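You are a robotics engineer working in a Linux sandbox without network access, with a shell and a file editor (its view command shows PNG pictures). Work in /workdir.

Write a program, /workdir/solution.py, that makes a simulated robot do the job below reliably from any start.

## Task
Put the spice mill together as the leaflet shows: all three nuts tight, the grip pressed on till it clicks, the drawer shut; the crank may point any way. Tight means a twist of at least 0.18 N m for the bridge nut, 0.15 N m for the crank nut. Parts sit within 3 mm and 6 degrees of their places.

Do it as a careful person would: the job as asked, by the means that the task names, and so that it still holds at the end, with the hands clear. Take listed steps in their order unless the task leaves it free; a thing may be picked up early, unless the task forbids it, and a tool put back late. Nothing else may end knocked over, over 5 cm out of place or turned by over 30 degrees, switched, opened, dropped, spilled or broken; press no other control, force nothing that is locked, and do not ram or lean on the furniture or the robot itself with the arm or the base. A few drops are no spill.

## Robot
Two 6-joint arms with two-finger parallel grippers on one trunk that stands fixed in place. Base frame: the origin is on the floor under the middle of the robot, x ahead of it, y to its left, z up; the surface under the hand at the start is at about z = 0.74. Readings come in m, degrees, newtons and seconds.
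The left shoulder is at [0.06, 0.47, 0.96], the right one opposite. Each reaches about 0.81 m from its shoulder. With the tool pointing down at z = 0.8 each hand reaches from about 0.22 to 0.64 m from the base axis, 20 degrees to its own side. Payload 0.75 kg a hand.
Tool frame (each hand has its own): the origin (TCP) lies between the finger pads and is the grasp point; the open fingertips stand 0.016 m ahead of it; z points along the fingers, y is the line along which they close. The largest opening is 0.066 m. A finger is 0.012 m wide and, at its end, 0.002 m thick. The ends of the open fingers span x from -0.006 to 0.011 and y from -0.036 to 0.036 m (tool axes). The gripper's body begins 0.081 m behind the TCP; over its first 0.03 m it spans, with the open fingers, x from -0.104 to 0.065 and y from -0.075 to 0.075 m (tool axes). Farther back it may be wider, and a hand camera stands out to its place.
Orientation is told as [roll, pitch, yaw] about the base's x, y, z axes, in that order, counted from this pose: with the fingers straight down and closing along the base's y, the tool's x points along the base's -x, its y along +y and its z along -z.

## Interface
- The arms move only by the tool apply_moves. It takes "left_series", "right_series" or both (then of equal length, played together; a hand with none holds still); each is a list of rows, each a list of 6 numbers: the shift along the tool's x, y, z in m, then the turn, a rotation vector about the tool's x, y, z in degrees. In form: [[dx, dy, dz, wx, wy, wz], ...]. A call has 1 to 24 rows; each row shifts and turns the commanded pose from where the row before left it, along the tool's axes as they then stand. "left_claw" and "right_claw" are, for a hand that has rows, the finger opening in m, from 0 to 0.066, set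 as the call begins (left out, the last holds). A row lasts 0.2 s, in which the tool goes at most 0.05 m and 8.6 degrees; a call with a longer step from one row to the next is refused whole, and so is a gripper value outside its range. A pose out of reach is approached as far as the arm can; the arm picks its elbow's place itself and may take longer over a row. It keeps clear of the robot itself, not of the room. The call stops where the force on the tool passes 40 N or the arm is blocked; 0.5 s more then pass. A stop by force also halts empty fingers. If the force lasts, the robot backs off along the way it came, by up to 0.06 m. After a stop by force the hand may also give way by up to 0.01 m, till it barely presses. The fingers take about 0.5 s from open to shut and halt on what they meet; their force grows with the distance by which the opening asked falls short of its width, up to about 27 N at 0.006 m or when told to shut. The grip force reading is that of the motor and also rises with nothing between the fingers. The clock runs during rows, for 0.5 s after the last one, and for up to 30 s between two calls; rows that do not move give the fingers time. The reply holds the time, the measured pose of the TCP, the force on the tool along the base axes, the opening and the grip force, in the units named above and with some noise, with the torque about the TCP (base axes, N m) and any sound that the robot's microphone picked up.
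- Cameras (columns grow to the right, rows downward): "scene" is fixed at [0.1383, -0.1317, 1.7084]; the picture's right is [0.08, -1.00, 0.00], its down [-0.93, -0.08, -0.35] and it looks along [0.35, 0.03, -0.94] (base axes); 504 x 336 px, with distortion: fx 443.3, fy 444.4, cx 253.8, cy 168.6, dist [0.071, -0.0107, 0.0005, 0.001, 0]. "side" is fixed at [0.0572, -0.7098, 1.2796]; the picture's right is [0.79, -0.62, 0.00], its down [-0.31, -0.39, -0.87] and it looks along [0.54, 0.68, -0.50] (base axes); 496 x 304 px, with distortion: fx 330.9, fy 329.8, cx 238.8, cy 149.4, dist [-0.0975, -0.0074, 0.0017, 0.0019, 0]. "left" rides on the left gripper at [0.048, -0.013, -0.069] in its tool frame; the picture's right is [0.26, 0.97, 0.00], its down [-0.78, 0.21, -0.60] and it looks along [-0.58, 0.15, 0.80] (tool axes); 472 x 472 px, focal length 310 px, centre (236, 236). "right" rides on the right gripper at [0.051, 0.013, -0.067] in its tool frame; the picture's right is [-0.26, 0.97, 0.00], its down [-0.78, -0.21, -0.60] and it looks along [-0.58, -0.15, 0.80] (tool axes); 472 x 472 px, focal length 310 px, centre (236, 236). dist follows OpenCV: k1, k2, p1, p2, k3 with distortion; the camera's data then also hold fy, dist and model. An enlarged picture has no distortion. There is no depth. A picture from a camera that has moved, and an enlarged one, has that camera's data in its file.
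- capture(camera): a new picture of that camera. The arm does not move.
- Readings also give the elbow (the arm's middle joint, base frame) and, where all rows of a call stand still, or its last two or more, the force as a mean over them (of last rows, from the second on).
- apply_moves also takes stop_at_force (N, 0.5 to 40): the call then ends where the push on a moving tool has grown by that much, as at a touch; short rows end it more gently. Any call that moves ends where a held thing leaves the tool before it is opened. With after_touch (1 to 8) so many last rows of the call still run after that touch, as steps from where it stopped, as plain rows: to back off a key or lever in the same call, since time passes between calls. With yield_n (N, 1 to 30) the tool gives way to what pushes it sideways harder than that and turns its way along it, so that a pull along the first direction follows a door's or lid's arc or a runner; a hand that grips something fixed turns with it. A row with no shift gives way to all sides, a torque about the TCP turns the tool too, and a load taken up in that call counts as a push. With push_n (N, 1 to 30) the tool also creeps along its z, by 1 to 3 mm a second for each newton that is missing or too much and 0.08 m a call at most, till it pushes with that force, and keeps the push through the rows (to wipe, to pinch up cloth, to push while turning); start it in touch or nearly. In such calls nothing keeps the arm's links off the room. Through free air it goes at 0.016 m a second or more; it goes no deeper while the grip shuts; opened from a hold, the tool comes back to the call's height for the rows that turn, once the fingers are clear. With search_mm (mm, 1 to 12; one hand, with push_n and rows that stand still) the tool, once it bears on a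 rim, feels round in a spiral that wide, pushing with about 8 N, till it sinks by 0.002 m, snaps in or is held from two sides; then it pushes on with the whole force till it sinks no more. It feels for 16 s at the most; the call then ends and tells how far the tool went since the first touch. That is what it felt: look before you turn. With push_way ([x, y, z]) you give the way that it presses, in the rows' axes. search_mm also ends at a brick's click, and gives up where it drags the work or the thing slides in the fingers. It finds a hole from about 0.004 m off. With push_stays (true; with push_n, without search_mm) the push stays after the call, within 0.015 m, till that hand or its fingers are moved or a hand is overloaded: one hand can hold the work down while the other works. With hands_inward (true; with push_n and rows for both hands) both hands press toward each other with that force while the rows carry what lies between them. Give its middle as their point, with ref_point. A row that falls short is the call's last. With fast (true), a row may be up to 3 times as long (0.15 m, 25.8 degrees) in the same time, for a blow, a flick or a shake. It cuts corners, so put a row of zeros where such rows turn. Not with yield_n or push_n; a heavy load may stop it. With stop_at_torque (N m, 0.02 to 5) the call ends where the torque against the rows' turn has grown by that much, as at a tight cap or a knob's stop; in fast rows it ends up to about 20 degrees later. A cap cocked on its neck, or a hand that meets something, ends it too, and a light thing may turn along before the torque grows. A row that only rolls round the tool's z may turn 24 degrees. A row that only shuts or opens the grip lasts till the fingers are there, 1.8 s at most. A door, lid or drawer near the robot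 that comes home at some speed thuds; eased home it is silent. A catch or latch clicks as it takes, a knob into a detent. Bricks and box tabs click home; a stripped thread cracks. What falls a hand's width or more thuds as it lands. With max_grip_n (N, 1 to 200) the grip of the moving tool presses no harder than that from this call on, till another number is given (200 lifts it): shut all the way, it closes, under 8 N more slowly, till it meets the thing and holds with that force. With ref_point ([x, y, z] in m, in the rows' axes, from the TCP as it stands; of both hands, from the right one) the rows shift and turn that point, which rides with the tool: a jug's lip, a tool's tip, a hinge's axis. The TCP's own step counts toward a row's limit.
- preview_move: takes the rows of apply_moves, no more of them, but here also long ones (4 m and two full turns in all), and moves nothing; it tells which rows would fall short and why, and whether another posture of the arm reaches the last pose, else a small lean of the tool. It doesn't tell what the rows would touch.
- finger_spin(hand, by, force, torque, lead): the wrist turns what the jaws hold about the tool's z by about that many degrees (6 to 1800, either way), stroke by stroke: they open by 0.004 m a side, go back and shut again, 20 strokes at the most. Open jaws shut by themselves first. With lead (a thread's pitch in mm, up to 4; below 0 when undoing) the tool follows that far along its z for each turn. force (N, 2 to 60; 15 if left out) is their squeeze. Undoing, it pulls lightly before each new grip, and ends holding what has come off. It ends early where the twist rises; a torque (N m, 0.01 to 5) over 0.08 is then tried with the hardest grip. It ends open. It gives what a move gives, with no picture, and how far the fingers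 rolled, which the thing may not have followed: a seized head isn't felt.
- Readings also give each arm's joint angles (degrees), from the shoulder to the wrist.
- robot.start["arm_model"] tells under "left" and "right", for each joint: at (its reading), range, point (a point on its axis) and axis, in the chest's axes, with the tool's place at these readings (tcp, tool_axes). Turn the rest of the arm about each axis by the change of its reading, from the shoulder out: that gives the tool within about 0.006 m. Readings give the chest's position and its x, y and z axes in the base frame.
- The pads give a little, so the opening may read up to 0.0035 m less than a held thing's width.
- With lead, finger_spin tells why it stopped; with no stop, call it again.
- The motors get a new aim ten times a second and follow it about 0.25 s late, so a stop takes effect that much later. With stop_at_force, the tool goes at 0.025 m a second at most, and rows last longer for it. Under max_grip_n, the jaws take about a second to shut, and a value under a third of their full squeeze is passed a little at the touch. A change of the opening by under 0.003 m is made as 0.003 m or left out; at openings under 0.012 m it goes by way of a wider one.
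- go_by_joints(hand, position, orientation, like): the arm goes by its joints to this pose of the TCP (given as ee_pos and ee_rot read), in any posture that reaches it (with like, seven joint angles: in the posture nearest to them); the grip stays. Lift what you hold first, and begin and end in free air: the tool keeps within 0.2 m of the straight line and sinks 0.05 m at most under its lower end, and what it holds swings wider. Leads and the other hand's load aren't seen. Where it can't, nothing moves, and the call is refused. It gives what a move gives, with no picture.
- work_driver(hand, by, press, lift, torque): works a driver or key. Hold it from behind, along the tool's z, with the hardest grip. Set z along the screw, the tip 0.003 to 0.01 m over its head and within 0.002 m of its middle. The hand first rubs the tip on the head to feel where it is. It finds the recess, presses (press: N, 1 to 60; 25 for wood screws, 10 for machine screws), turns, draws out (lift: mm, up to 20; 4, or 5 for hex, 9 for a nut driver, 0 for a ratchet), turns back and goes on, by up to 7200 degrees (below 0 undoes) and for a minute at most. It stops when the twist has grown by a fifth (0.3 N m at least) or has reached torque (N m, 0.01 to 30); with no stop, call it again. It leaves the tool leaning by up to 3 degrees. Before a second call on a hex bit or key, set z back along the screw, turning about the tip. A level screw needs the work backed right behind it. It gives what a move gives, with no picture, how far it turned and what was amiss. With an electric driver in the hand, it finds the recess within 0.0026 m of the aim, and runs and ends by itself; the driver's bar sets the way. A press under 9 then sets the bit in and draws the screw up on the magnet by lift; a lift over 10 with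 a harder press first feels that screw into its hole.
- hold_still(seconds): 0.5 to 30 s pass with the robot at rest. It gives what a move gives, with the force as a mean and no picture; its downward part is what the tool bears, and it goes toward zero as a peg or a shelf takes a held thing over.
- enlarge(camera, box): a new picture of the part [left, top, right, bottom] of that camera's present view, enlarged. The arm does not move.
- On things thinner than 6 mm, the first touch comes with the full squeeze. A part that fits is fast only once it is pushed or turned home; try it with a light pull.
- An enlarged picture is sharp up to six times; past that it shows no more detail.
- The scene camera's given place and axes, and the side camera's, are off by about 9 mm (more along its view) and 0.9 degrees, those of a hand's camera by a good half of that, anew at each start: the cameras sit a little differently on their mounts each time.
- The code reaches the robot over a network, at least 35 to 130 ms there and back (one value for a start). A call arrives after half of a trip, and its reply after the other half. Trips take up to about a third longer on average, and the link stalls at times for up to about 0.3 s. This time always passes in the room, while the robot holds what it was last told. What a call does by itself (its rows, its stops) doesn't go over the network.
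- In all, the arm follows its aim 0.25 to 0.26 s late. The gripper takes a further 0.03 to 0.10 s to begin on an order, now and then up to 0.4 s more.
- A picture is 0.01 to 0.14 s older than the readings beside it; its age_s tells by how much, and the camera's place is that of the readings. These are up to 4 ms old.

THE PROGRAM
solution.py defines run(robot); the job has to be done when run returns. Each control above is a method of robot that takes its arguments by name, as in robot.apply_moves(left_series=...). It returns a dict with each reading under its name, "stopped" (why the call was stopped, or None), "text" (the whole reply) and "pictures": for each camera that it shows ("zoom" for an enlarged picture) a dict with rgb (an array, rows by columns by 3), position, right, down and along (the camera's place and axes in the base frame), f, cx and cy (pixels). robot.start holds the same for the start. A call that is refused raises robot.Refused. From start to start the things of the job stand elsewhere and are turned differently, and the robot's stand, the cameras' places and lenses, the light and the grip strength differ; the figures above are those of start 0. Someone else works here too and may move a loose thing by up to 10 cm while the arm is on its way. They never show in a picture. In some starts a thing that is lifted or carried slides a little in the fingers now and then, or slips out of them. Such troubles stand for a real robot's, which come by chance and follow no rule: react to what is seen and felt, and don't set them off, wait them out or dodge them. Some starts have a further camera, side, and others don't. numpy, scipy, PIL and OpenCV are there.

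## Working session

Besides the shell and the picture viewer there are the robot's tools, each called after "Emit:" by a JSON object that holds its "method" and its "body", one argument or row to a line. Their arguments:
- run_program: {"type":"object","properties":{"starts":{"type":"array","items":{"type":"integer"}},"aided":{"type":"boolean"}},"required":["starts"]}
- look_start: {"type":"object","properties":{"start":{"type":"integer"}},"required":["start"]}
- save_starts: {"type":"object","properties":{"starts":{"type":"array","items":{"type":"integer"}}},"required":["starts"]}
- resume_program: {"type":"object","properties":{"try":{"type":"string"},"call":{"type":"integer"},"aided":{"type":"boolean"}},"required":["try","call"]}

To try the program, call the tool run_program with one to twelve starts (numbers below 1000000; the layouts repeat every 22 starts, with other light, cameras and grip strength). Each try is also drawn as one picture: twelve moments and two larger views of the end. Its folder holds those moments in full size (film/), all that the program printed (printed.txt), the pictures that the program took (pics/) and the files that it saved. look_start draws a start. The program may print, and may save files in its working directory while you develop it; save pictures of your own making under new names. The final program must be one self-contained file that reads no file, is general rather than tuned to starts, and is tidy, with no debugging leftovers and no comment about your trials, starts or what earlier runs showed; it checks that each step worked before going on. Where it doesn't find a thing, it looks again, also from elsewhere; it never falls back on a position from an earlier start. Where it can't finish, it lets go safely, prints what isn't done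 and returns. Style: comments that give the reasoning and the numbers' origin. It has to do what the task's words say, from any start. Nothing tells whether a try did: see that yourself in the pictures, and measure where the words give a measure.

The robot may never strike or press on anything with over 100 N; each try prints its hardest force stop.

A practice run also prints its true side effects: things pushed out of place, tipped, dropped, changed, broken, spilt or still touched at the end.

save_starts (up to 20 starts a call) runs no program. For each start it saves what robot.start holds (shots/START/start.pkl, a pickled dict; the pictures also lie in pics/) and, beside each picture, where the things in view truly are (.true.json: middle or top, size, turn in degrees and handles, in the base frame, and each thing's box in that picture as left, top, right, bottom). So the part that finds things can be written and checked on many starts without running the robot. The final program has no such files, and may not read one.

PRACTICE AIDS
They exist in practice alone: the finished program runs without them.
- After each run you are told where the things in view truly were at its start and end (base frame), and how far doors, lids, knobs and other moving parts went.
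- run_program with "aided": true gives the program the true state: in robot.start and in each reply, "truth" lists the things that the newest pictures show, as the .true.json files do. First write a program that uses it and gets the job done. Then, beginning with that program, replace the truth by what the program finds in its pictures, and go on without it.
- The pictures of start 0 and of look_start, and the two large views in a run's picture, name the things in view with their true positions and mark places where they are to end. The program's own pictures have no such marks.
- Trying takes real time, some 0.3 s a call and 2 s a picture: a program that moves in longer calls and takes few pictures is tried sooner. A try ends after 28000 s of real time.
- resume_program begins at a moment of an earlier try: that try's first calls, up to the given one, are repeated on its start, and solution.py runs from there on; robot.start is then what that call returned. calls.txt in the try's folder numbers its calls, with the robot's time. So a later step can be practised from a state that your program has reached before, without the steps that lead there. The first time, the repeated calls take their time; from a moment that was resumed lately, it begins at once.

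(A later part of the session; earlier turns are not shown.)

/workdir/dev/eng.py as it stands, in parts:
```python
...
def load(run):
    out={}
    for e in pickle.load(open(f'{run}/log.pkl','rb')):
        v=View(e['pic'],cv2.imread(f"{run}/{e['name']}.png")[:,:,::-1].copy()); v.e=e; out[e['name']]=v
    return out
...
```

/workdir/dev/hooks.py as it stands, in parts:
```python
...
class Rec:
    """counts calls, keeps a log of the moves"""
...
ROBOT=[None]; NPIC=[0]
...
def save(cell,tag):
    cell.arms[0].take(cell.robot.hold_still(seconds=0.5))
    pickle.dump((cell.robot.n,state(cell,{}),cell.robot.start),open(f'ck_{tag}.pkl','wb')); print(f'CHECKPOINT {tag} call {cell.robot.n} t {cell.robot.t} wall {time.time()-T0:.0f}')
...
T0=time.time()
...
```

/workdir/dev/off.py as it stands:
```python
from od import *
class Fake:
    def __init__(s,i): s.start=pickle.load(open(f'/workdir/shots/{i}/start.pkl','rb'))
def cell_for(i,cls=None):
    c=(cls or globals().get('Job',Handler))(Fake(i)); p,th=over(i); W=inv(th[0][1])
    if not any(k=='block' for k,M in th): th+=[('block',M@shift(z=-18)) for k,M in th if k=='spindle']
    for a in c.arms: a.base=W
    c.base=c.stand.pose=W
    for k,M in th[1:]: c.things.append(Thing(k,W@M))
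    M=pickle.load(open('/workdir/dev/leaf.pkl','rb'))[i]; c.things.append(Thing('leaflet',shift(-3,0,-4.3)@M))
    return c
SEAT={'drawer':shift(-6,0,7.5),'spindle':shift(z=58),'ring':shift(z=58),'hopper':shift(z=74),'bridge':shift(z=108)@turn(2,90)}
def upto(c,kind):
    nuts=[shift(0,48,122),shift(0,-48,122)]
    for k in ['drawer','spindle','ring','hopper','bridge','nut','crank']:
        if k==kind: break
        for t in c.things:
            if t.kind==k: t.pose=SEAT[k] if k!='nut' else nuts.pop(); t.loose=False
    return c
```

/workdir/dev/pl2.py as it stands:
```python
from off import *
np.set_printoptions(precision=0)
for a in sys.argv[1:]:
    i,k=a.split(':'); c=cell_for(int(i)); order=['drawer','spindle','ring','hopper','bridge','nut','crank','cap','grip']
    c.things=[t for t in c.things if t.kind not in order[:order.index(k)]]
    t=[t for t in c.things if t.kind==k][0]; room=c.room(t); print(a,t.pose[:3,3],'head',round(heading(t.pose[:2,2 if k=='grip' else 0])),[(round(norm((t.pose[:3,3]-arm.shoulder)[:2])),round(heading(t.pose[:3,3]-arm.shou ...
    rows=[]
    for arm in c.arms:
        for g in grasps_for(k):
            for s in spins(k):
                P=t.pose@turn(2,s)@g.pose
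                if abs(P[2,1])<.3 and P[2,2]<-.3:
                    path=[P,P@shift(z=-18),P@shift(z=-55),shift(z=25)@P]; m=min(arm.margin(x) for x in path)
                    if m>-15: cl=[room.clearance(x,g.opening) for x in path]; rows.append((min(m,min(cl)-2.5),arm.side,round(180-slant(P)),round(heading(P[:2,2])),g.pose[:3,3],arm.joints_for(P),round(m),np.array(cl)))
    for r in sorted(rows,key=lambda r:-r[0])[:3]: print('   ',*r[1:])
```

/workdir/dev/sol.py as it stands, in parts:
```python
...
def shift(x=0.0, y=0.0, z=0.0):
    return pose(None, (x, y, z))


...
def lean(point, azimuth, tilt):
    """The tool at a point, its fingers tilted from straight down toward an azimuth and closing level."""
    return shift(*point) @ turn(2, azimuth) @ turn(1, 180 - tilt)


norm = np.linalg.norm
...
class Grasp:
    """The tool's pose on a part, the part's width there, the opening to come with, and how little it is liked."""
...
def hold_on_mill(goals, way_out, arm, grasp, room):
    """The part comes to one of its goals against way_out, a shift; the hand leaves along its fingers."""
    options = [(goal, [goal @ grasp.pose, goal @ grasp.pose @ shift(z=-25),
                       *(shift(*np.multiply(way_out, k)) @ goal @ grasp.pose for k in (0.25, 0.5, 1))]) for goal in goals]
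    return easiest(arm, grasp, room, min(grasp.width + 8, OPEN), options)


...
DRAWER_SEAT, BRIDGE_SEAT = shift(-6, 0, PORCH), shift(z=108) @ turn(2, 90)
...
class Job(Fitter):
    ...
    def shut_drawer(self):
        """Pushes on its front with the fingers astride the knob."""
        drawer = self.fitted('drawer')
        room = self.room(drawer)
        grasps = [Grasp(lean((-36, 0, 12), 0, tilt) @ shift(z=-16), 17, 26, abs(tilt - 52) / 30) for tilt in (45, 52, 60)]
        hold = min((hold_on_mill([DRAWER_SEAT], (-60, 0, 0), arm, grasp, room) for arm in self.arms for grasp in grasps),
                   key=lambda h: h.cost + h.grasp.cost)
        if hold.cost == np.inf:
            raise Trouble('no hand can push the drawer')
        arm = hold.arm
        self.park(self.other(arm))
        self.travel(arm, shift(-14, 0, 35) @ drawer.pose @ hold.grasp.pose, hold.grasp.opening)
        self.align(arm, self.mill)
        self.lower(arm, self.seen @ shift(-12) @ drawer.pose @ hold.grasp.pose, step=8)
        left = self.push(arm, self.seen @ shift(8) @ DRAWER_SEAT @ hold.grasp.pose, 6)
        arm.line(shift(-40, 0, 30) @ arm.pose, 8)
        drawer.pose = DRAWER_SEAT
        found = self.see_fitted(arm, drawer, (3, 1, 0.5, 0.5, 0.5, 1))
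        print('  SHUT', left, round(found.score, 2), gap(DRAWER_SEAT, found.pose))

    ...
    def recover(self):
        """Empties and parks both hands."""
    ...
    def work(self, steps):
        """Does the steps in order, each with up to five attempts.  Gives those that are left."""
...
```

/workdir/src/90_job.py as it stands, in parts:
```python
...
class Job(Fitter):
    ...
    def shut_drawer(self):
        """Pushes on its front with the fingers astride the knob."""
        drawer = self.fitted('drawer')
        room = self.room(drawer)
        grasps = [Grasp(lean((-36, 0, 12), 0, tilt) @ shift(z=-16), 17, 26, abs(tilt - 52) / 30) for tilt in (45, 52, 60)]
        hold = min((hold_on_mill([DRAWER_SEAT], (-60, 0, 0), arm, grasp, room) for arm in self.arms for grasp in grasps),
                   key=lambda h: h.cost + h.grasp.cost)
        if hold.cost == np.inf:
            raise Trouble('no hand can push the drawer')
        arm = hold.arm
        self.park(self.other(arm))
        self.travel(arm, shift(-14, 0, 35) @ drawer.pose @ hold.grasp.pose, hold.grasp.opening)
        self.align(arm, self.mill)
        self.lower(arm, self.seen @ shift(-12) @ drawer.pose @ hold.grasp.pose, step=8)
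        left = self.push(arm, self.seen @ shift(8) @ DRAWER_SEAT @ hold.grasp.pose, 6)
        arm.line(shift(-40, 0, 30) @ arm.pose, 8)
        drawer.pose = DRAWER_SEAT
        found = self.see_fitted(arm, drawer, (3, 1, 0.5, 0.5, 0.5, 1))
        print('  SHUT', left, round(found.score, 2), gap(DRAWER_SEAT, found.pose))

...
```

View /workdir/start0/pics/000_scene.png

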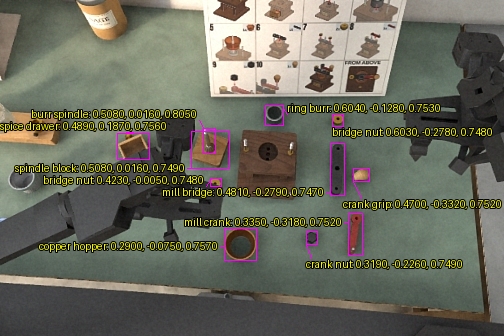

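```bash
cd /workdir; python - <<'E'
import re
p='src/90_job.py'; s=open(p).read()
s=s.replace("hold = min((hold_on_mill([DRAWER_SEAT], (-60, 0, 0), arm, grasp, room) for arm in self.arms for grasp in grasps),","hold = min((hold_on_mill([shift(-8) @ DRAWER_SEAT], (-52, 0, 0), arm, grasp, room)\n                    for arm in self.arms for grasp in grasps),")
open(p,'w').write(s)
E
cat > dev/xf.py <<'E'
def drive(job,first=0,last=99):
    steps=job.steps()
    for i,st in enumerate(steps):
        if i<first or i>last: continue
        print(f'==== STEP {i} {st[0]} call {job.robot.n} t {job.robot.t}')
        left=job.work([st])
        if i==0 and not left:
            LAY=pickle.load(open('/workdir/dev/layouts.pkl','rb'))
            m=min((l['mill'] for l in LAY.values()),key=lambda m:norm(np.array(m[:2])+job.base[:2,3])); job.truebase=shift(-m[0],-m[1],-740)
        if left: print('GAVE UP',st[0]); break
        save(job,str(i))
    job.recover()
    print('END t',job.robot.t,'calls',job.robot.n,'wall',round(time.time()-T0))
E
cat > dev/xa.py <<'E'
def run(robot):
    robot=ROBOT[0]=Rec(robot); drive(Job(robot),0,6)
E
cat > build.py <<'E'
#!/usr/bin/env python
import sys,glob
src='\n\n'.join(open(f).read() for f in sorted(glob.glob('/workdir/src/*.py')))
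open('/workdir/dev/sol.py','w').write(src)
if len(sys.argv)>1:
    src+='\n\n'+open('/workdir/dev/hooks.py').read()+'\n\n'+open('/workdir/dev/xf.py').read()
    if sys.argv[1]!='dev': src+='\n\n'+open(sys.argv[1]).read()
open('/workdir/solution.py','w').write(src)
E
./build.py dev/xa.py; cd dev; timeout 300 python pl0.py 9 0; python pl2.py 19:drawer 1:bridge 4:bridge 6:bridge 10:bridge 1:crank 17:crank 1:grip 6:grip 12:grip 14:grip
```

```text
 9 |dra L20:0.5,0.2|spi L20:0.0,0.0|rin L20:0.5,0.8|hop L14:0.1,0.4|bri R10:0.0,0.3L30:0.9,1.1|nut L30:0.4,0.6/126|nut R45:0.6,1.4/84|cra R45:0.6,0.4@-150|cap R20:0.1,0.0L20:0.0,1.1/96|gri L90:0.3,0.8 28s
 0 |dra L20:0.4,0.4R20:0.2,0.3|XX no hand can push the drawer|spi R30:0.0,0.0|rin R30:1.3,1.0|hop R14:0.1,0.2|bri R10:0.2,0.8|nut R10:0.0,1.2/90|nut R20:0.2,0.4/144|cra R10:0.7,0.2@165|cap R20:0.5,0.4/144|gri R70:0.1,0.4 34s
19:drawer [-164.   39.    0.] head -87 [(453, -62), (581, 68)]
    left 10 -87 [-20.   0.  27.] [-59.  31. 107.  -9.  33.  35.] 19 [-4.  2.  9.  2.]
    left 10 93 [-16.  -0.  27.] [ -63.   40.   90.    5.   60. -159.] 9 [-4.  4. 12.  5.]
    right 10 93 [-16.  -0.  27.] [ 68.  57.  54.   5.  60. -27.] 10 [-4.  4. 12.  5.]
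1:bridge [-251. -159.    0.] head 91 [(624, -74), (381, 63)]
    right 20 91 [-43.   0.  20.] [ 53.  20. 135.  54.  15. -90.] 1 [-22. -21. -13. -21.]
    right 10 91 [-42.   0.  21.] [ 57.  21. 129.  15.  22. -48.] 8 [-22. -21. -11. -20.]
    right 20 91 [-31.   0.  20.] [ 54.  21. 133.  51.  15. -85.] 1 [-22. -21. -13. -21.]
4:bridge [  53. -180.    0.] head -85 [(884, -49), (638, 25)]
    right 38 95 [-46.   0.  19.] [ 10.  77.  22.  39.  79. -92.] -10 [22. 28. 28. 28.]
    right 30 95 [-44.   0.  20.] [ 12.  78.  19.  30.  81. -87.] -11 [24. 28. 28. 28.]
    right 38 95 [-34.   0.  19.] [ 11.  79.  20.  38.  80. -91.] -12 [22. 28. 28. 28.]
6:bridge [-205. -167.    0.] head 108 [(633, -74), (373, 63)]
    right 10 108 [-42.   0.  21.] [ 53.  22. 127.  19.  26. -71.] 12 [-15. -13.  -2. -13.]
    right 20 108 [-31.   0.  20.] [  50.   23.  130.   46.   24. -100.] 10 [-18. -12.  -2. -13.]
    right 20 108 [-43.   0.  20.] [  48.   22.  131.   47.   24. -103.] 10 [-18.  -9.   1. -10.]
10:bridge [  76. -211.    0.] head -94 [(924, -49), (648, 22)]
    right 38 86 [-46.   0.  19.] [  7.  73.  32.  40.  72. -91.] -6 [22. 28. 28. 28.]
    right 45 86 [-46.   0.  18.] [  5.  73.  34.  47.  72. -96.] -6 [16. 28. 28. 28.]
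    right 30 86 [-44.   0.  20.] [  9.  73.  27.  30.  74. -84.] -6 [24. 28. 28. 28.]
1:crank [  32. -120.    0.] head 174 [(722, -51), (593, 40)]
    right 38 -6 [32. -0. 18.] [ 53.  50.  80. -53.  41.  97.] 17 [ 1. 10. 17. 10.]
    right 30 -6 [30. -0. 18.] [ 50.  50.  76. -38.  43.  82.] 17 [ 1. 10. 18.  5.]
    right 45 -6 [32. -0. 17.] [ 55.  51.  83. -66.  42. 110.] 16 [ 1. 10. 17. 10.]
17:crank [-260. -104.    0.] head -79 [(523, -71), (475, 69)]
    right 20 101 [29. -0. 19.] [ 62.  32. 110.  30.  26. -65.] 12 [-19. -15.  -5. -14.]
    left 10 101 [28. -0. 19.] [ -72.   64.   41.    1.   84. -173.] -5 [-19. -17.  -7. -16.]
    right 10 101 [28. -0. 19.] [ 65.  34. 103.  10.  36. -44.] 22 [-19. -17.  -7. -16.]
1:grip [ 85. -29.   8.] head 128 [(692, -43), (693, 43)]
    left 31 -66 [ 6.  0. 29.] [-38.  63.  49. -21.  42.  21.] 4 [-23. -18.  -8. -10.]
    left 20 -52 [ 7.  0. 28.] [-41.  72.  26.  -4.  62.  12.] -5 [-23. -19.  -7. -12.]
    left 26 -69 [-7.  0. 28.] [ -38.   67.   38.  -17.   53. -163.] 0 [-25. -19.  -7. -12.]
6:grip [-209.  -28.    8.] head -165 [(498, -70), (499, 71)]
    left 27 173 [-9.  0. 21.] [-64.  55.  64. -23.  78. 110.] 12 [-15.  -7.  10. -15.]
    right 27 173 [-9.  0. 21.] [  62.   49.   76.   27.   68. -146.] 18 [-15.  -7.  10. -15.]
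    left 36 179 [-8.  0. 19.] [-61.  58.  61. -31.  83. 114.] 9 [-16.  -5.  17. -16.]
12:grip [112.  -4.   8.] head -159 [(735, -37), (767, 40)]
    right 49 27 [ 4.  0. 31.] [ 45.  76.  30. -29.  29.  50.] -9 [-31. -27. -16. -28.]
    right 49 21 [ 4.  0. 31.] [ 46.  82.  18. -31.  38.  42.] -15 [-36. -31. -20. -26.]
14:grip [129. -60.   8.] head -34 [(715, -39), (739, 41)]
    left 46 -46 [-8.  0. 18.] [-37.  72.  37. -15.  26.   6.] -5 [ -3. -12. -14.  -9.]
    left 45 -34 [-8.  0. 18.] [-40.  72.  35.   9.  28. -13.] -5 [ -8. -18. -17.  -8.]
    left 46 -22 [-8.  0. 18.] [-43.  75.  30.  28.  34. -26.] -8 [-12. -19. -22. -12.]
```

```bash
cd /workdir; python - <<'E'
p='src/90_job.py'; s=open(p).read()
s=s.replace("""grasps = [Grasp(lean((-36, 0, 12), 0, tilt) @ shift(z=-16), 17, 26, abs(tilt - 52) / 30) for tilt in (45, 52, 60)]""","""grasps = [Grasp(lean((-36, 0, 14), azimuth, tilt) @ shift(z=-16), 18, 26, abs(tilt - 52) / 30 + abs(azimuth) / 30)
                  for tilt in (38, 45, 52, 60) for azimuth in (0, -15, 15)]""")
open(p,'w').write(s)
E
./build.py dev/xa.py; cd dev; timeout 500 python pl0.py 0 2 5 7 11 13 15 16; cat plate.py | head -40
```

```text
 2 |dra L20:0.3,0.4R38:0.5,0.5|spi L52:0.4,1.1|rin R30:0.0,1.5|hop L53:0.6,0.7|bri R45:1.6,1.4|nut L45:0.7,3.2/48|nut R38:0.9,0.9/108|cra R45:1.2,0.4@165|cap R30:0.4,1.8/72|gri R60:0.5,0.5 19s
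 0 |dra L20:0.4,0.4R20:0.2,0.3|spi R30:0.0,0.0|rin R30:1.3,1.0|hop R14:0.1,0.2|bri R10:0.2,0.8|nut R10:0.0,1.2/90|nut R20:0.2,0.4/144|cra R10:0.7,0.2@165|cap R20:0.5,0.4/144|gri R70:0.1,0.4 35s
 5 |dra R30:1.0,1.5|spi L30:0.0,0.0|rin L30:0.6,0.9|hop L17:0.2,0.5|bri R45:0.7,1.7|nut L20:0.3,1.0/102|nut R38:0.5,0.9/108|cra L30:0.5,0.3@180|cap R10:0.0,0.0L30:0.4,1.4/84|gri R35:0.7,0.5 27s
 7 |dra L10:0.3,1.6|spi L30:0.3,0.0|rin L30:0.2,0.9|hop L17:0.2,0.5|bri L38:0.6,1.2|nut L30:0.1,0.8/114|nut R38:0.5,0.9/108|cra R30:0.5,0.4@-150|cap L30:0.5,1.4/84|gri R40:0.4,0.0 25s
11 |dra L20:0.4,0.5R30:0.1,0.4|XX no hand can push the drawer|spi R30:0.1,0.0|rin R20:0.0,0.8|hop L40:0.4,0.3|bri R10:0.1,0.2R30:0.6,1.1|nut L45:0.6,1.4/84|nut R20:0.4,0.7/120|cra R20:0.4,0.7@180|cap R30:0.4,0.7/120|gri R110:0.9,0.9 29s
13 |dra R20:0.9,0.2|spi L52:0.4,1.7|rin L20:0.0,0.0R20:0.0,0.8|hop L14:0.1,0.1R14:0.2,0.3|bri R20:0.2,1.0|nut R20:0.2,3.8/42|nut R20:0.5,0.4/144|cra R10:0.8,0.6@150|cap R20:0.0,0.4/144|gri R40:0.4,0.2 24s
15 |dra R30:0.3,0.9|spi L45:0.4,0.1|rin L52:0.6,1.6|hop L40:0.5,0.3|bri R10:0.5,0.2R52:1.7,2.3|nut R20:0.0,0.0L45:0.6,1.4/84|nut R38:0.5,1.1/96|cra L38:0.6,0.3@120|cap R45:0.5,2.7/54|gri R90:0.1,0.9 17s
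16 |dra R30:0.5,1.2|spi L30:0.0,0.0|rin L30:0.5,0.9|hop L14:0.1,0.8|bri R45:0.7,1.5|nut L20:0.4,0.9/108|nut R38:0.5,0.9/108|cra R30:0.5,0.4@-150|cap R20:0.1,0.0L30:0.4,1.1/96|gri R35:1.5,0.5 27s
from refit import *
for s,pts in ((0,[(0,425),(400,463),(731,494)]),(9,[(180,887-504),(400,851-504),(640,806-504)]),):
    st=pickle.load(open(f'/workdir/shots/{s}/start.pkl','rb')); p=st['pictures']['scene']; C=camera_pose(p)
    K=np.array([[p['f'],0,p['cx']],[0,p.get('fy',p['f']),p['cy']],[0,0,1]])
    u=cv2.undistortPoints(np.array(pts,float)[:,None]/1.5,K,np.array(p.get('dist',[0]*5),float))[:,0]
    r=np.c_[u,np.ones(len(u))]@C[:3,:3].T; print(s,C[:3,3]+r*(833-C[2,3])/r[:,2:])
n,st,start=pickle.load(open('/workdir/runs/024_start9/ck_nut_on.pkl','rb')); a=st['arms'][1]
R=Rotation.from_euler('xyz',[-6.4,-46.0,-33.9],degrees=True).as_matrix()@np.diag([-1,1,-1]); M=pose(R,(252.4,-53.9,816.5))
T=forward(inverse(M,'right')+a['offsets'],'right')@a['tool']
for X in (M,T):
    f=FINGER_POINTS+(0,33,0); P=apply(X,np.vstack([HAND_POINTS,f,f*(1,-1,1)]))
    for x in (170,180,190,200): print(x,round(P[P[:,0]<x,2].min(),1),end='; ')
    print(P[P[:,2]<833,0].min())
```

Emit:
{"method": "run_program", "body": {
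  "starts": [2,5,7,9],
  "aided": true
}}

```text
start 2: the program ran to its end; ended at 895 s after 727 calls; force stops 0; side effects: none; picture: runs/036_start2/film.png
truly, at the start (base frame, m): spice drawer middle [0.43, 0.13, 0.756], turned -1.0 degrees; burr spindle middle [0.65, 0.093, 0.805], turned -110.0 degrees; ring burr middle [0.428, 0.034, 0.753], turned -105.0 degrees; copper hopper middle [0.532, 0.274, 0.757], turned -27.0 degrees; mill bridge middle [0.584, -0.367, 0.747], turned 26.0 degrees; mill crank middle [0.445, -0.393, 0.752], turned 41.0 degrees; bridge nut middle [0.414, -0.096, 0.748], turned -99.0 degrees; bridge nut middle [0.667, -0.165, 0.748], turned 102.0 degrees; crank nut middle [0.45, -0.025, 0.749], turned -145.0 degrees; crank grip middle [0.478, -0.208, 0.752], turned -173.0 degrees
truly, at the end (base frame, m): spice drawer middle [0.571, -0.07, 0.764], turned -89.0 degrees; burr spindle middle [0.587, -0.07, 0.846], turned -98.0 degrees; ring burr middle [0.587, -0.07, 0.811], turned -85.0 degrees; copper hopper middle [0.586, -0.071, 0.831], turned -101.0 degrees; mill bridge middle [0.586, -0.07, 0.855], turned 90.0 degrees; mill crank middle [0.445, -0.393, 0.752], turned 41.0 degrees; bridge nut middle [0.414, -0.096, 0.748], turned -99.0 degrees; bridge nut middle [0.667, -0.165, 0.748], turned 102.0 degrees; crank nut middle [0.45, -0.025, 0.749], turned -145.0 degrees; crank grip middle [0.478, -0.208, 0.752], turned -173.0 degrees; drip dish middle [0.387, 0.49, 0.748], turned -90.0 degrees; tank lid middle [0.372, 0.67, 0.753], turned -90.0 degrees; small oak shelf middle [0.489, 0.61, 0.747], turned -90.0 degrees; steel infuser middle [0.497, 0.46, 0.763], turned -90.0 degrees
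 0.35] 16.7 [ 2.3  0.9 -0.3]
  LEFT bridge 55.5 -4.0 [ 0.52  1.53 -4.04  0.52 -1.17  0.35]
    sink [-0.34  1.21  0.96  0.35 -0.17 -0.27] 1.5 [-3.3 -1.3 -1.2]
   see 681 mill 0.81 n55 d [-0.35  0.07 -0.59 -0.08 -0.07 -0.21]
   see 682 bridge 0.86 n184 d [-0.11 -0.23  0.06 -0.09  0.48 -0.09]
    sink [0.01 0.89 3.38 0.06 0.18 0.2 ] 0.4 [-4.4 -2.7  0. ]
    sink [ 0.69  0.51 -3.11 -0.04  0.04 -0.04] 0 [ 2.6  1.6 -0.7]
    sink [ 0.56 -0.58  6.69  0.06  0.18 -0.3 ] 3.8 [ 2.4  0.6 -1.4]
    sink [ 0.78 -0.57  5.49  0.15 -0.25 -0.22] 5.6 [ 1.7  1.6 -0.8]
    sink [ 0.58 -0.57  5.79  0.15 -0.25 -0.12] 8.9 [-0.6 -0.9 -2.1]
    sink [ 1.52 -0.45  4.99  0.24 -0.96  0.17] 11.1 [ 3.1  1.  -0.6]
    sink [ 0.5  -1.04 -0.68  0.15 -0.75  0.18] 8.4 [ 4.3  2.1 -0.9]
  LEFT bridge 36 -0.7 [ 0.5  -1.04 -0.68  0.15 -0.75  0.18]
   see 694 mill 0.79 n88 d [-0.35 -2.39 -0.06 -0.04 -0.29 -0.21]
   see 695 bridge 0.84 n173 d [ 0.01 -0.03 -0.05 -0.06  0.08 -0.08]
    sink [ 1.77  1.43  4.27  0.13 -0.37  0.11] 3.0 [4.2 1.  0. ]
    sink [-0.89  0.32 -0.59 -0.24  0.57  0.02] 1.2 [-2.4 -0.5 -1.7]
    sink [ 0.92 -0.64 23.9  -0.07 -0.51  0.07] 4.8 [ 0.4  0.7 -1.3]
    sink [ 1.55  0.98 28.07  0.43 -0.66  0.23] 12.0 [ 0.4 -0.9 -0.5]
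    sink [ 2.13  1.08 27.26  0.42 -0.73 -0.14] 14.1 [ 3.1  0.1 -0.6]
    sink [ 2.64  1.19 27.15  0.52 -1.02 -0.13] 17.0 [0.5 0.7 0.1]
    sink [ 2.13  1.1  22.77  0.53 -0.95 -0.05] 15.7 [ 1.6  0.  -0.5]
    sink [ 2.54  1.31 22.67  0.62 -1.09 -0.1 ] 18.6 [-0.1 -0.1  0.2]
    sink [ 2.82  1.43 20.97  0.93 -0.96 -0.26] 19.9 [ 0.7 -0.9  4.3]
    sink [ 3.03  1.53 20.87  0.93 -1.03 -0.23] 22.8 [-0.5  0.3  4.1]
    sink [ 3.73  1.85 20.56  1.12 -1.17 -0.37] 25.4 [-1.7 -2.3  5.1]
    wiggle [-0.52  1.2  11.01  1.25 -1.04 -0.54] 15.9 [ 0.1  1.7 -1.1]
    sink [-0.42  1.3  10.91  1.25 -1.04 -0.54] 18.8 [4.1 3.7 0.5]
    sink [-0.41  1.4  10.41  1.25 -1.04 -0.44] 21.3 [3.1 2.3 0.3]
    sink [-0.42  1.41  7.42  1.25 -0.97 -0.47] 21.3 [0.4 1.1 1. ]
    sink [-0.33  1.53  3.13  1.36 -0.9  -0.6 ] 20.0 [4.  2.8 0.9]
    sink [-0.41  1.73  2.34  1.36 -1.04 -0.34] 22.2 [2.1 2.4 1.5]
    sink [-0.11  1.74 -0.15  1.36 -1.11 -0.31] 22.6 [2.5 2.3 1.5]
  LEFT bridge 22 -0.2 [-0.11  1.74 -0.15  1.36 -1.11 -0.31]
   see 722 mill 0.72 n173 d [-0.57 -1.   -0.01 -0.04 -0.11  0.  ]
   see 722 bridge 0.84 n118 d [-0.33 -0.16 -0.01  0.08 -0.18 -0.56]
  SEATED bridge 0.84 118 [-0.33 -0.16 -0.01  0.08 -0.18 -0.56]
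CHECKPOINT 6 call 723 t 885.6 wall 1239
END t 895.2 calls 727 wall 1245

start 5: the program ran to its end; ended at 672 s after 545 calls; force stops 0; side effects: none; picture: runs/036_start5/film.png
truly, at the start (base frame, m): spice drawer middle [0.363, -0.047, 0.756], turned 73.0 degrees; burr spindle middle [0.61, 0.135, 0.805], turned -99.0 degrees; ring burr middle [0.327, 0.341, 0.753], turned -42.0 degrees; copper hopper middle [0.419, 0.289, 0.757], turned -82.0 degrees; mill bridge middle [0.51, -0.169, 0.747], turned 174.0 degrees; mill crank middle [0.38, 0.051, 0.752], turned -176.0 degrees; bridge nut middle [0.363, 0.127, 0.748], turned -114.0 degrees; bridge nut middle [0.512, -0.246, 0.748], turned -138.0 degrees; crank nut middle [0.404, -0.247, 0.749], turned -25.0 degrees; crank grip middle [0.697, -0.163, 0.752], turned -153.0 degrees; spindle block middle [0.61, 0.135, 0.749], turned -99.0 degrees
truly, at the end (base frame, m): spice drawer middle [0.517, 0.03, 0.764], turned -91.0 degrees; burr spindle middle [0.537, 0.03, 0.845], turned -110.0 degrees; ring burr middle [0.536, 0.03, 0.811], turned 144.0 degrees; copper hopper middle [0.536, 0.029, 0.831], turned -148.0 degrees; mill bridge middle [0.537, 0.029, 0.855], turned -90.0 degrees; mill crank middle [0.367, 0.054, 0.752], turned -172.0 degrees; bridge nut middle [0.363, 0.127, 0.748], turned -114.0 degrees; bridge nut middle [0.512, -0.246, 0.748], turned -138.0 degrees; crank nut middle [0.404, -0.247, 0.749], turned -25.0 degrees; crank grip middle [0.697, -0.163, 0.752], turned -153.0 degrees; drip dish middle [0.337, 0.59, 0.748], turned -90.0 degrees; steel infuser middle [0.447, 0.56, 0.763], turned -90.0 degrees; small oak shelf middle [0.439, 0.71, 0.747],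 turned -90.0 degrees; cacao vial middle [0.527, -0.67, 0.784], turned -69.0 degrees; tank lid middle [0.322, 0.77, 0.753], turned -90.0 degrees; water tank middle [0.577, 0.64, 0.791], turned -90.0 degrees
.78  0.26 -0.94 -0.16]
    sink [ 0.73 -0.31  8.11  0.46 -0.78  0.42] 8.6 [-2.5 -1.  -0.1]
    sink [ 1.05 -0.23  8.12  0.56 -0.76  0.32] 11.6 [-0.7 -0.7  0.2]
    sink [ 1.79 -0.37  7.39  0.61 -1.06  0.32] 13.9 [1.4 0.9 0.2]
    sink [ 1.84 -0.07  3.98  0.49 -1.    0.27] 13.5 [-0.2  0.2  1.3]
    sink [ 1.41 -0.69 -3.15  0.35 -0.88  0.23] 9.3 [ 2.2  0.8 -0.3]
   see 501 mill 0.72 n63 d [ 1.    0.3   0.    0.03 -0.13 -0.24]
   see 502 bridge 0.88 n203 d [ 0.04 -0.04 -0.04 -0.05  0.09 -0.08]
    sink [ 0.05 -0.93 -1.67  0.06 -0.01  0.32] 0 [-5.4 -4.4 -0.2]
    sink [ 0.04  0.25  6.49  0.04  0.09 -0.11] 3.0 [5.2 3.3 5.2]
    wiggle [-2.79 -1.11  5.41 -0.36 -0.04 -0.05] 1.9 [-3.9 -3.4 -0.8]
    sink [-0.51  0.07  2.46 -0.25 -0.04  0.09] 2.0 [-5.8 -3.9 -1.1]
    sink [-0.39  0.19 -0.74 -0.37  0.09  0.13] 1.7 [-5.2 -3.2 -0.9]
  LEFT bridge 36 -0.7 [-0.39  0.19 -0.74 -0.37  0.09  0.13]
   see 514 mill 0.90 n82 d [ 0.64 -2.24  0.62 -0.06 -0.33 -0.2 ]
   see 515 bridge 0.91 n194 d [-0.16  0.06  0.18  0.69  0.04  0.13]
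    sink [ 0.13  1.08 -6.09  0.07  0.45 -0.14] 0 [ 3.5  2.8 -0.9]
    sink [ 0.19 -0.7  22.97 -0.08  0.12 -0.21] 4.6 [-2.7 -1.1 -2.4]
    sink [ 1.35 -0.06 23.76  0.08 -0.88  0.39] 8.4 [ 3.7  2.4 -1.1]
    sink [ 1.22 -0.29 21.62  0.09 -0.95  0.28] 9.2 [ 3.8  3.3 -0.6]
    sink [ 1.39  0.36 21.44  0.37 -0.9   0.16] 12.0 [2.6 2.2 1.6]
    sink [ 1.47  0.5  21.13  0.59 -1.01  0.09] 14.7 [2.1 2.1 3.1]
    sink [ 2.    1.06 21.33  0.72 -1.22  0.07] 17.9 [3.1 1.5 3.4]
    sink [ 2.3   1.3  21.16  1.11 -1.15  0.04] 20.8 [3.2 1.3 5.1]
    wiggle [-1.64  0.79 19.44  0.9  -1.33 -0.1 ] 19.0 [-2.9  0.6 -1.9]
    sink [-1.64  0.89 19.34  0.9  -1.33 -0.09] 21.9 [-1.1  0.5 -0.2]
    sink [-1.41  0.79 18.17  0.98 -1.17 -0.06] 23.8 [-2.9 -0.1  1.2]
    sink [-1.27  0.78 16.06  0.93 -1.42  0.22] 24.7 [-0.6  1.3  1. ]
    sink [-0.91  0.97 12.37  0.91 -1.35  0.27] 24.0 [0.3 0.2 0.4]
    sink [-0.9   1.04  8.26  0.97 -1.19  0.17] 22.9 [-2.5  0.1  1.4]
    sink [-0.67  0.73  6.96  0.99 -1.27  0.29] 24.6 [4.1 2.8 0.6]
    sink [-0.7   0.72  4.56  1.   -1.35  0.4 ] 25.2 [0.1 0.5 1.3]
    sink [-0.63  0.89  0.94  0.99 -1.36  0.37] 24.5 [-0.6  0.6  1. ]
  LEFT bridge 22 0.9 [-0.63  0.89  0.94  0.99 -1.36  0.37]
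   see 541 mill 0.81 n137 d [ 0.46 -0.92  0.5  -0.16 -0.09 -0.14]
   see 541 bridge 0.83 n111 d [ 0.03 -0.72  0.34  0.14 -0.43 -0.14]
  SEATED bridge 0.83 111 [ 0.03 -0.72  0.34  0.15 -0.43 -0.14]
CHECKPOINT 6 call 542 t 664.2 wall 917
END t 671.7 calls 545 wall 923

start 7: the program ran to its end; ended at 642 s after 561 calls; force stops 0; side effects: none; picture: runs/036_start7/film.png
truly, at the start (base frame, m): spice drawer middle [0.34, 0.215, 0.756], turned -114.0 degrees; burr spindle middle [0.464, 0.175, 0.805], turned -62.0 degrees; ring burr middle [0.612, 0.211, 0.753], turned -141.0 degrees; copper hopper middle [0.409, 0.334, 0.757], turned 35.0 degrees; mill bridge middle [0.354, 0.094, 0.747], turned -125.0 degrees; mill crank middle [0.463, -0.111, 0.752], turned -61.0 degrees; bridge nut middle [0.516, -0.204, 0.748], turned 15.0 degrees; bridge nut middle [0.323, -0.095, 0.748], turned 31.0 degrees; crank nut middle [0.326, -0.146, 0.749], turned -9.0 degrees; crank grip middle [0.372, -0.243, 0.752], turned -90.0 degrees; spindle block middle [0.464, 0.175, 0.749], turned -62.0 degrees
truly, at the end (base frame, m): spice drawer middle [0.519, 0.03, 0.764], turned -91.0 degrees; burr spindle middle [0.537, 0.03, 0.845], turned -46.0 degrees; ring burr middle [0.538, 0.03, 0.811], turned 174.0 degrees; copper hopper middle [0.538, 0.029, 0.831], turned -51.0 degrees; mill bridge middle [0.537, 0.03, 0.855], turned -90.0 degrees; mill crank middle [0.463, -0.111, 0.752], turned -61.0 degrees; bridge nut middle [0.516, -0.204, 0.748], turned 15.0 degrees; bridge nut middle [0.323, -0.095, 0.748], turned 31.0 degrees; crank nut middle [0.326, -0.146, 0.749], turned -9.0 degrees; crank grip middle [0.372, -0.243, 0.752], turned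 -90.0 degrees; drip dish middle [0.337, 0.59, 0.748], turned -90.0 degrees; steel infuser middle [0.447, 0.56, 0.763], turned -90.0 degrees; cacao vial middle [0.527, -0.67, 0.784], turned -69.0 degrees; small oak shelf middle [0.439, 0.71, 0.747], turned -90.0 degrees; tank lid middle [0.322, 0.77, 0.753], turned -90.0 degrees; water tank middle [0.577, 0.64, 0.791], turned -90.0 degrees
 23.599999999999998 [ 0.55  0.75 -1.05  0.13 -0.02 -0.02]
   see 521 bridge 0.80 n239 d [-0.69 -0.85  0.18  0.1   0.24  0.02]
    sink [0.88 0.63 2.42 0.16 0.11 0.37] 0 [ 0.5 -0.7 -0.1]
    sink [-0.23  0.7  -3.35  0.25  0.42  0.07] 0 [-2.8  2.5 -0.4]
   see 527 mill 1.00 n26 d [ 0.61  0.5  -0.67  0.03 -0.02 -0.03]
   see 528 bridge 0.74 n239 d [-0.02 -0.05 -0.01  0.06  0.3   0.03]
    sink [ 0.34 -0.32 -0.98  0.21  0.04 -0.28] 0 [ 0.1  0.3 -0.8]
    sink [-0.25 -0.28 -1.22  0.33  0.39  0.26] 0 [ 3.2 -2.3 -1.4]
  LEFT bridge 55.5 -1.2 [-0.25 -0.28 -1.22  0.33  0.39  0.26]
    sink [-0.99 -0.8  -1.7  -0.17 -0.05 -0.34] 0 [ 2.3 -1.1 -0.6]
   see 532 mill 0.91 n36 d [ 0.54  0.38 -0.61  0.01 -0.01 -0.1 ]
   see 533 bridge 0.76 n239 d [-0.01  0.05  0.01  0.05  0.07  0.03]
    sink [-1.28 -0.87  3.11 -0.12  0.1  -0.27] 3.1 [-1.6  1.7 -0.8]
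    sink [ 0.01 -0.42  0.67 -0.    0.04  0.31] 3.6 [ 2.5 -1.3 -0.6]
    sink [-0.53  0.38  4.34  0.2   0.03  0.25] 0 [ 0.7 -0.8 -1.7]
    sink [-0.49  0.1   4.66 -0.    0.03  0.16] 3.3 [-2.9  1.9 -0.4]
    sink [-0.29 -0.28  4.   -0.32 -0.24 -0.44] 5.7 [-3.8  3.1 -0.1]
    sink [ 0.26 -0.66  2.21 -0.42 -0.33 -0.57] 6.9 [-3.1  2.   0.5]
    sink [ 0.98 -0.84  0.3  -0.42 -0.41 -0.5 ] 7.7 [-3.2  2.1  0.2]
  LEFT bridge 36 0.3 [ 0.98 -0.84  0.3  -0.42 -0.41 -0.5 ]
   see 541 mill 0.95 n42 d [ 0.75  0.23 -0.36 -0.13 -0.03 -0.42]
   see 542 bridge 0.74 n235 d [-0.01  0.01  0.01  0.01  0.01 -0.  ]
    sink [ 0.65  0.17  0.97 -0.08  0.03  0.11] 0 [ 0.4 -0.7 -0.5]
    sink [ 0.16 -0.46 24.47  0.11 -0.15 -0.27] 2.3 [0.1 0.2 0. ]
    sink [-0.15 -0.42 21.37 -0.09 -0.15 -0.23] 2.2 [ 1.3 -0.7  0.4]
    sink [-0.65  0.03 14.83 -0.06  0.02  0.21] 0 [ 2.  -0.8  0. ]
    sink [-1.01  0.34 12.63 -0.06  0.01  0.13] 0.8 [ 0.3 -0.6  0.1]
    sink [-0.47 -0.02 12.82 -0.26 -0.23  0.13] 4.0 [-0.7  0.1 -1.2]
    sink [ 0.06 -0.21 10.83 -0.26 -0.23  0.03] 5.0 [-1.   0.3  0.3]
    sink [-0.27  0.03  8.31 -0.35 -0.32  0.13] 5.5 [ 0.1 -0.3  0.4]
    sink [-0.82  0.33  3.5  -0.24 -0.08  0.17] 3.7 [-1.4  0.7 -0.1]
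    sink [-0.16  0.07  1.5  -0.34 -0.33  0.08] 4.7 [ 1.4 -0.2  0.3]
    sink [ 0.05  0.08 -0.21 -0.33 -0.24  0.22] 5.0 [-1.3  0.7 -0.2]
  LEFT bridge 22 -0.2 [ 0.05  0.08 -0.21 -0.33 -0.24  0.22]
   see 558 mill 0.90 n110 d [ 0.54  0.63 -0.02  0.06  0.01 -0.01]
   see 558 bridge 0.76 n173 d [0.06 0.26 0.65 0.2  0.07 0.09]
  SEATED bridge 0.76 173 [0.06 0.26 0.65 0.2  0.07 0.09]
CHECKPOINT 6 call 559 t 636.0 wall 894
END t 642.0 calls 561 wall 897

start 9: the program ran to its end; ended at 425 s after 336 calls; force stops 0; side effects: none; picture: runs/036_start9/film.png
truly, at the start (base frame, m): spice drawer middle [0.352, 0.106, 0.756], turned 100.0 degrees; burr spindle middle [0.499, 0.277, 0.805], turned -103.0 degrees; ring burr middle [0.298, 0.246, 0.753], turned -163.0 degrees; copper hopper middle [0.479, 0.4, 0.757], turned -138.0 degrees; mill bridge middle [0.352, -0.193, 0.747], turned 40.0 degrees; mill crank middle [0.503, -0.181, 0.752], turned 138.0 degrees; bridge nut middle [0.427, -0.095, 0.748], turned -69.0 degrees; bridge nut middle [0.268, -0.071, 0.748], turned 22.0 degrees; crank nut middle [0.507, -0.082, 0.749], turned -9.0 degrees; crank grip middle [0.291, 0.023, 0.752], turned -125.0 degrees; spindle block middle [0.499, 0.277, 0.749], turned -103.0 degrees
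truly, at the end (base frame, m): spice drawer middle [0.52, 0.08, 0.764], turned -91.0 degrees; burr spindle middle [0.435, 0.29, 0.758], turned -100.0 degrees; ring burr middle [0.298, 0.246, 0.753], turned -163.0 degrees; copper hopper middle [0.479, 0.4, 0.757], turned -138.0 degrees; mill bridge middle [0.352, -0.193, 0.747], turned 40.0 degrees; mill crank middle [0.503, -0.181, 0.752], turned 138.0 degrees; bridge nut middle [0.427, -0.095, 0.748], turned -69.0 degrees; bridge nut middle [0.268, -0.071, 0.748], turned 22.0 degrees; crank nut middle [0.507, -0.082, 0.749], turned -9.0 degrees; crank grip middle [0.291, 0.023, 0.752], turned -125.0 degrees; drip dish middle [0.337, 0.64, 0.748], turned -90.0 degrees; steel infuser middle [0.447, 0.61, 0.763], turned -90.0 degrees; cacao vial middle [0.527, -0.62, 0.784], turned -69.0 degrees; drip nozzle middle [0.571, 0.61, 0.768], turned -90.0 degrees; small oak shelf middle [0.439, 0.76, 0.747], turned -90.0 degrees; water tank middle [0.577, 0.69, 0.791], turned -90.0 degrees
 -3.8 -0.8]
    sink [-0.32 -2.16 11.22 -0.2  -0.39 -0.2 ] 3.3 [ 4.6 -3.1  1. ]
    sink [-0.62 -1.65 11.08 -0.5  -0.01 -0.17] 6.1 [ 0.6 -0.8 -1.8]
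    sink [-0.06 -1.89 10.83 -0.69 -0.24 -0.13] 8.9 [ 3.1 -2.3  3.4]
    sink [ 0.58 -2.05 11.   -0.83 -0.4  -0.11] 12.0 [ 2.4 -1.4  4.1]
    sink [ 1.03 -2.28 11.03 -0.94 -0.68 -0.04] 15.1 [2. 0. 4.]
    sink [ 2.24 -2.87 10.76 -1.27 -1.07 -0.08] 17.8 [ 1.7 -2.   7.5]
    wiggle [-1.65  1.42  9.76 -1.13 -0.65  0.22] 16.8 [0.5 1.4 0.8]
    sink [-1.43  1.26  9.71 -1.12 -0.78  0.26] 19.7 [-1.8  1.8  2.7]
    sink [-0.3   0.08  9.92 -1.51 -1.24  0.23] 23.0 [-0.9  0.4  8.2]
    wiggle [ 1.31 -0.7   9.8  -1.57 -1.31  0.31] 22.8 [ 1.9 -0.9 10. ]
  LEFT spindle 11 9.8 [ 1.31 -0.7   9.8  -1.57 -1.31  0.31]
Trying to stand the spindle in the body: the spindle did not go into its place.
   see 280 spindle 0.43 n185 d [ 1.51 -2.53  2.18 -1.51 -1.14  0.24]
    sink [-2.56  3.49 11.32  0.07  0.35  0.3 ] 0 [-2.2  1.7 -0.6]
    sink [-1.19  1.15  8.49  0.17  0.3   0.15] 1.2 [-3.7  2.   0.7]
    sink [ 1.99 -0.93  7.97 -0.15 -0.43  0.01] 4.7 [-2.9  1.7  6. ]
    wiggle [ 2.77 -1.96  8.19 -0.22 -0.84 -0.13] 4.9 [0.3 0.8 4.8]
    sink [ 2.25 -1.91  7.93 -0.15 -0.67 -0.24] 8.6 [0.7 0.1 8.1]
    wiggle [-1.81  0.52  7.02 -0.06 -0.28 -0.27] 7.7 [-2.1  1.2  6.8]
PLAN spindle left 0.0 0.0 [-3.08  0.   74.46] 20 [  0.    0.   59.5   0.    0.  -40. ]
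   see 296 spindle 0.10 n183 d [-7.76 -3.12 -0.29  0.02  0.03  0.  ]
Trying to stand the spindle in the body: the spindle is not where it was.
survey block 0.92 [-41.32 196.16  -0.65   0.02   0.    76.82]
PLAN spindle left 0.0 0.0 [-3.08  0.   74.46] 20 [  0.    0.   59.5   0.    0.  -40. ]
   see 309 spindle 0.10 n187 d [-10.75  -0.32  -0.19  -0.08   0.1    0.  ]
Trying to stand the spindle in the body: the spindle is not where it was.
survey block 0.91 [-41.21 196.21  -0.88   0.02   0.    76.72]
PLAN spindle left 0.0 0.0 [-3.08  0.   74.46] 20 [  0.    0.   59.5   0.    0.  -40. ]
   see 322 spindle 0.09 n188 d [-10.73   0.16  -0.16   0.05   0.11   0.  ]
Trying to stand the spindle in the body: the spindle is not where it was.
survey block 0.91 [-41.26 196.19  -0.74   0.03  -0.    76.79]
PLAN spindle left 0.0 0.0 [-3.08  0.   74.46] 20 [  0.    0.   59.5   0.    0.  -40. ]
   see 335 spindle 0.14 n188 d [-11.06   0.05  -0.23  -0.06   0.05   0.  ]
Trying to stand the spindle in the body: the spindle is not where it was.
GAVE UP stand the spindle in the body
END t 424.5 calls 336 wall 567
```

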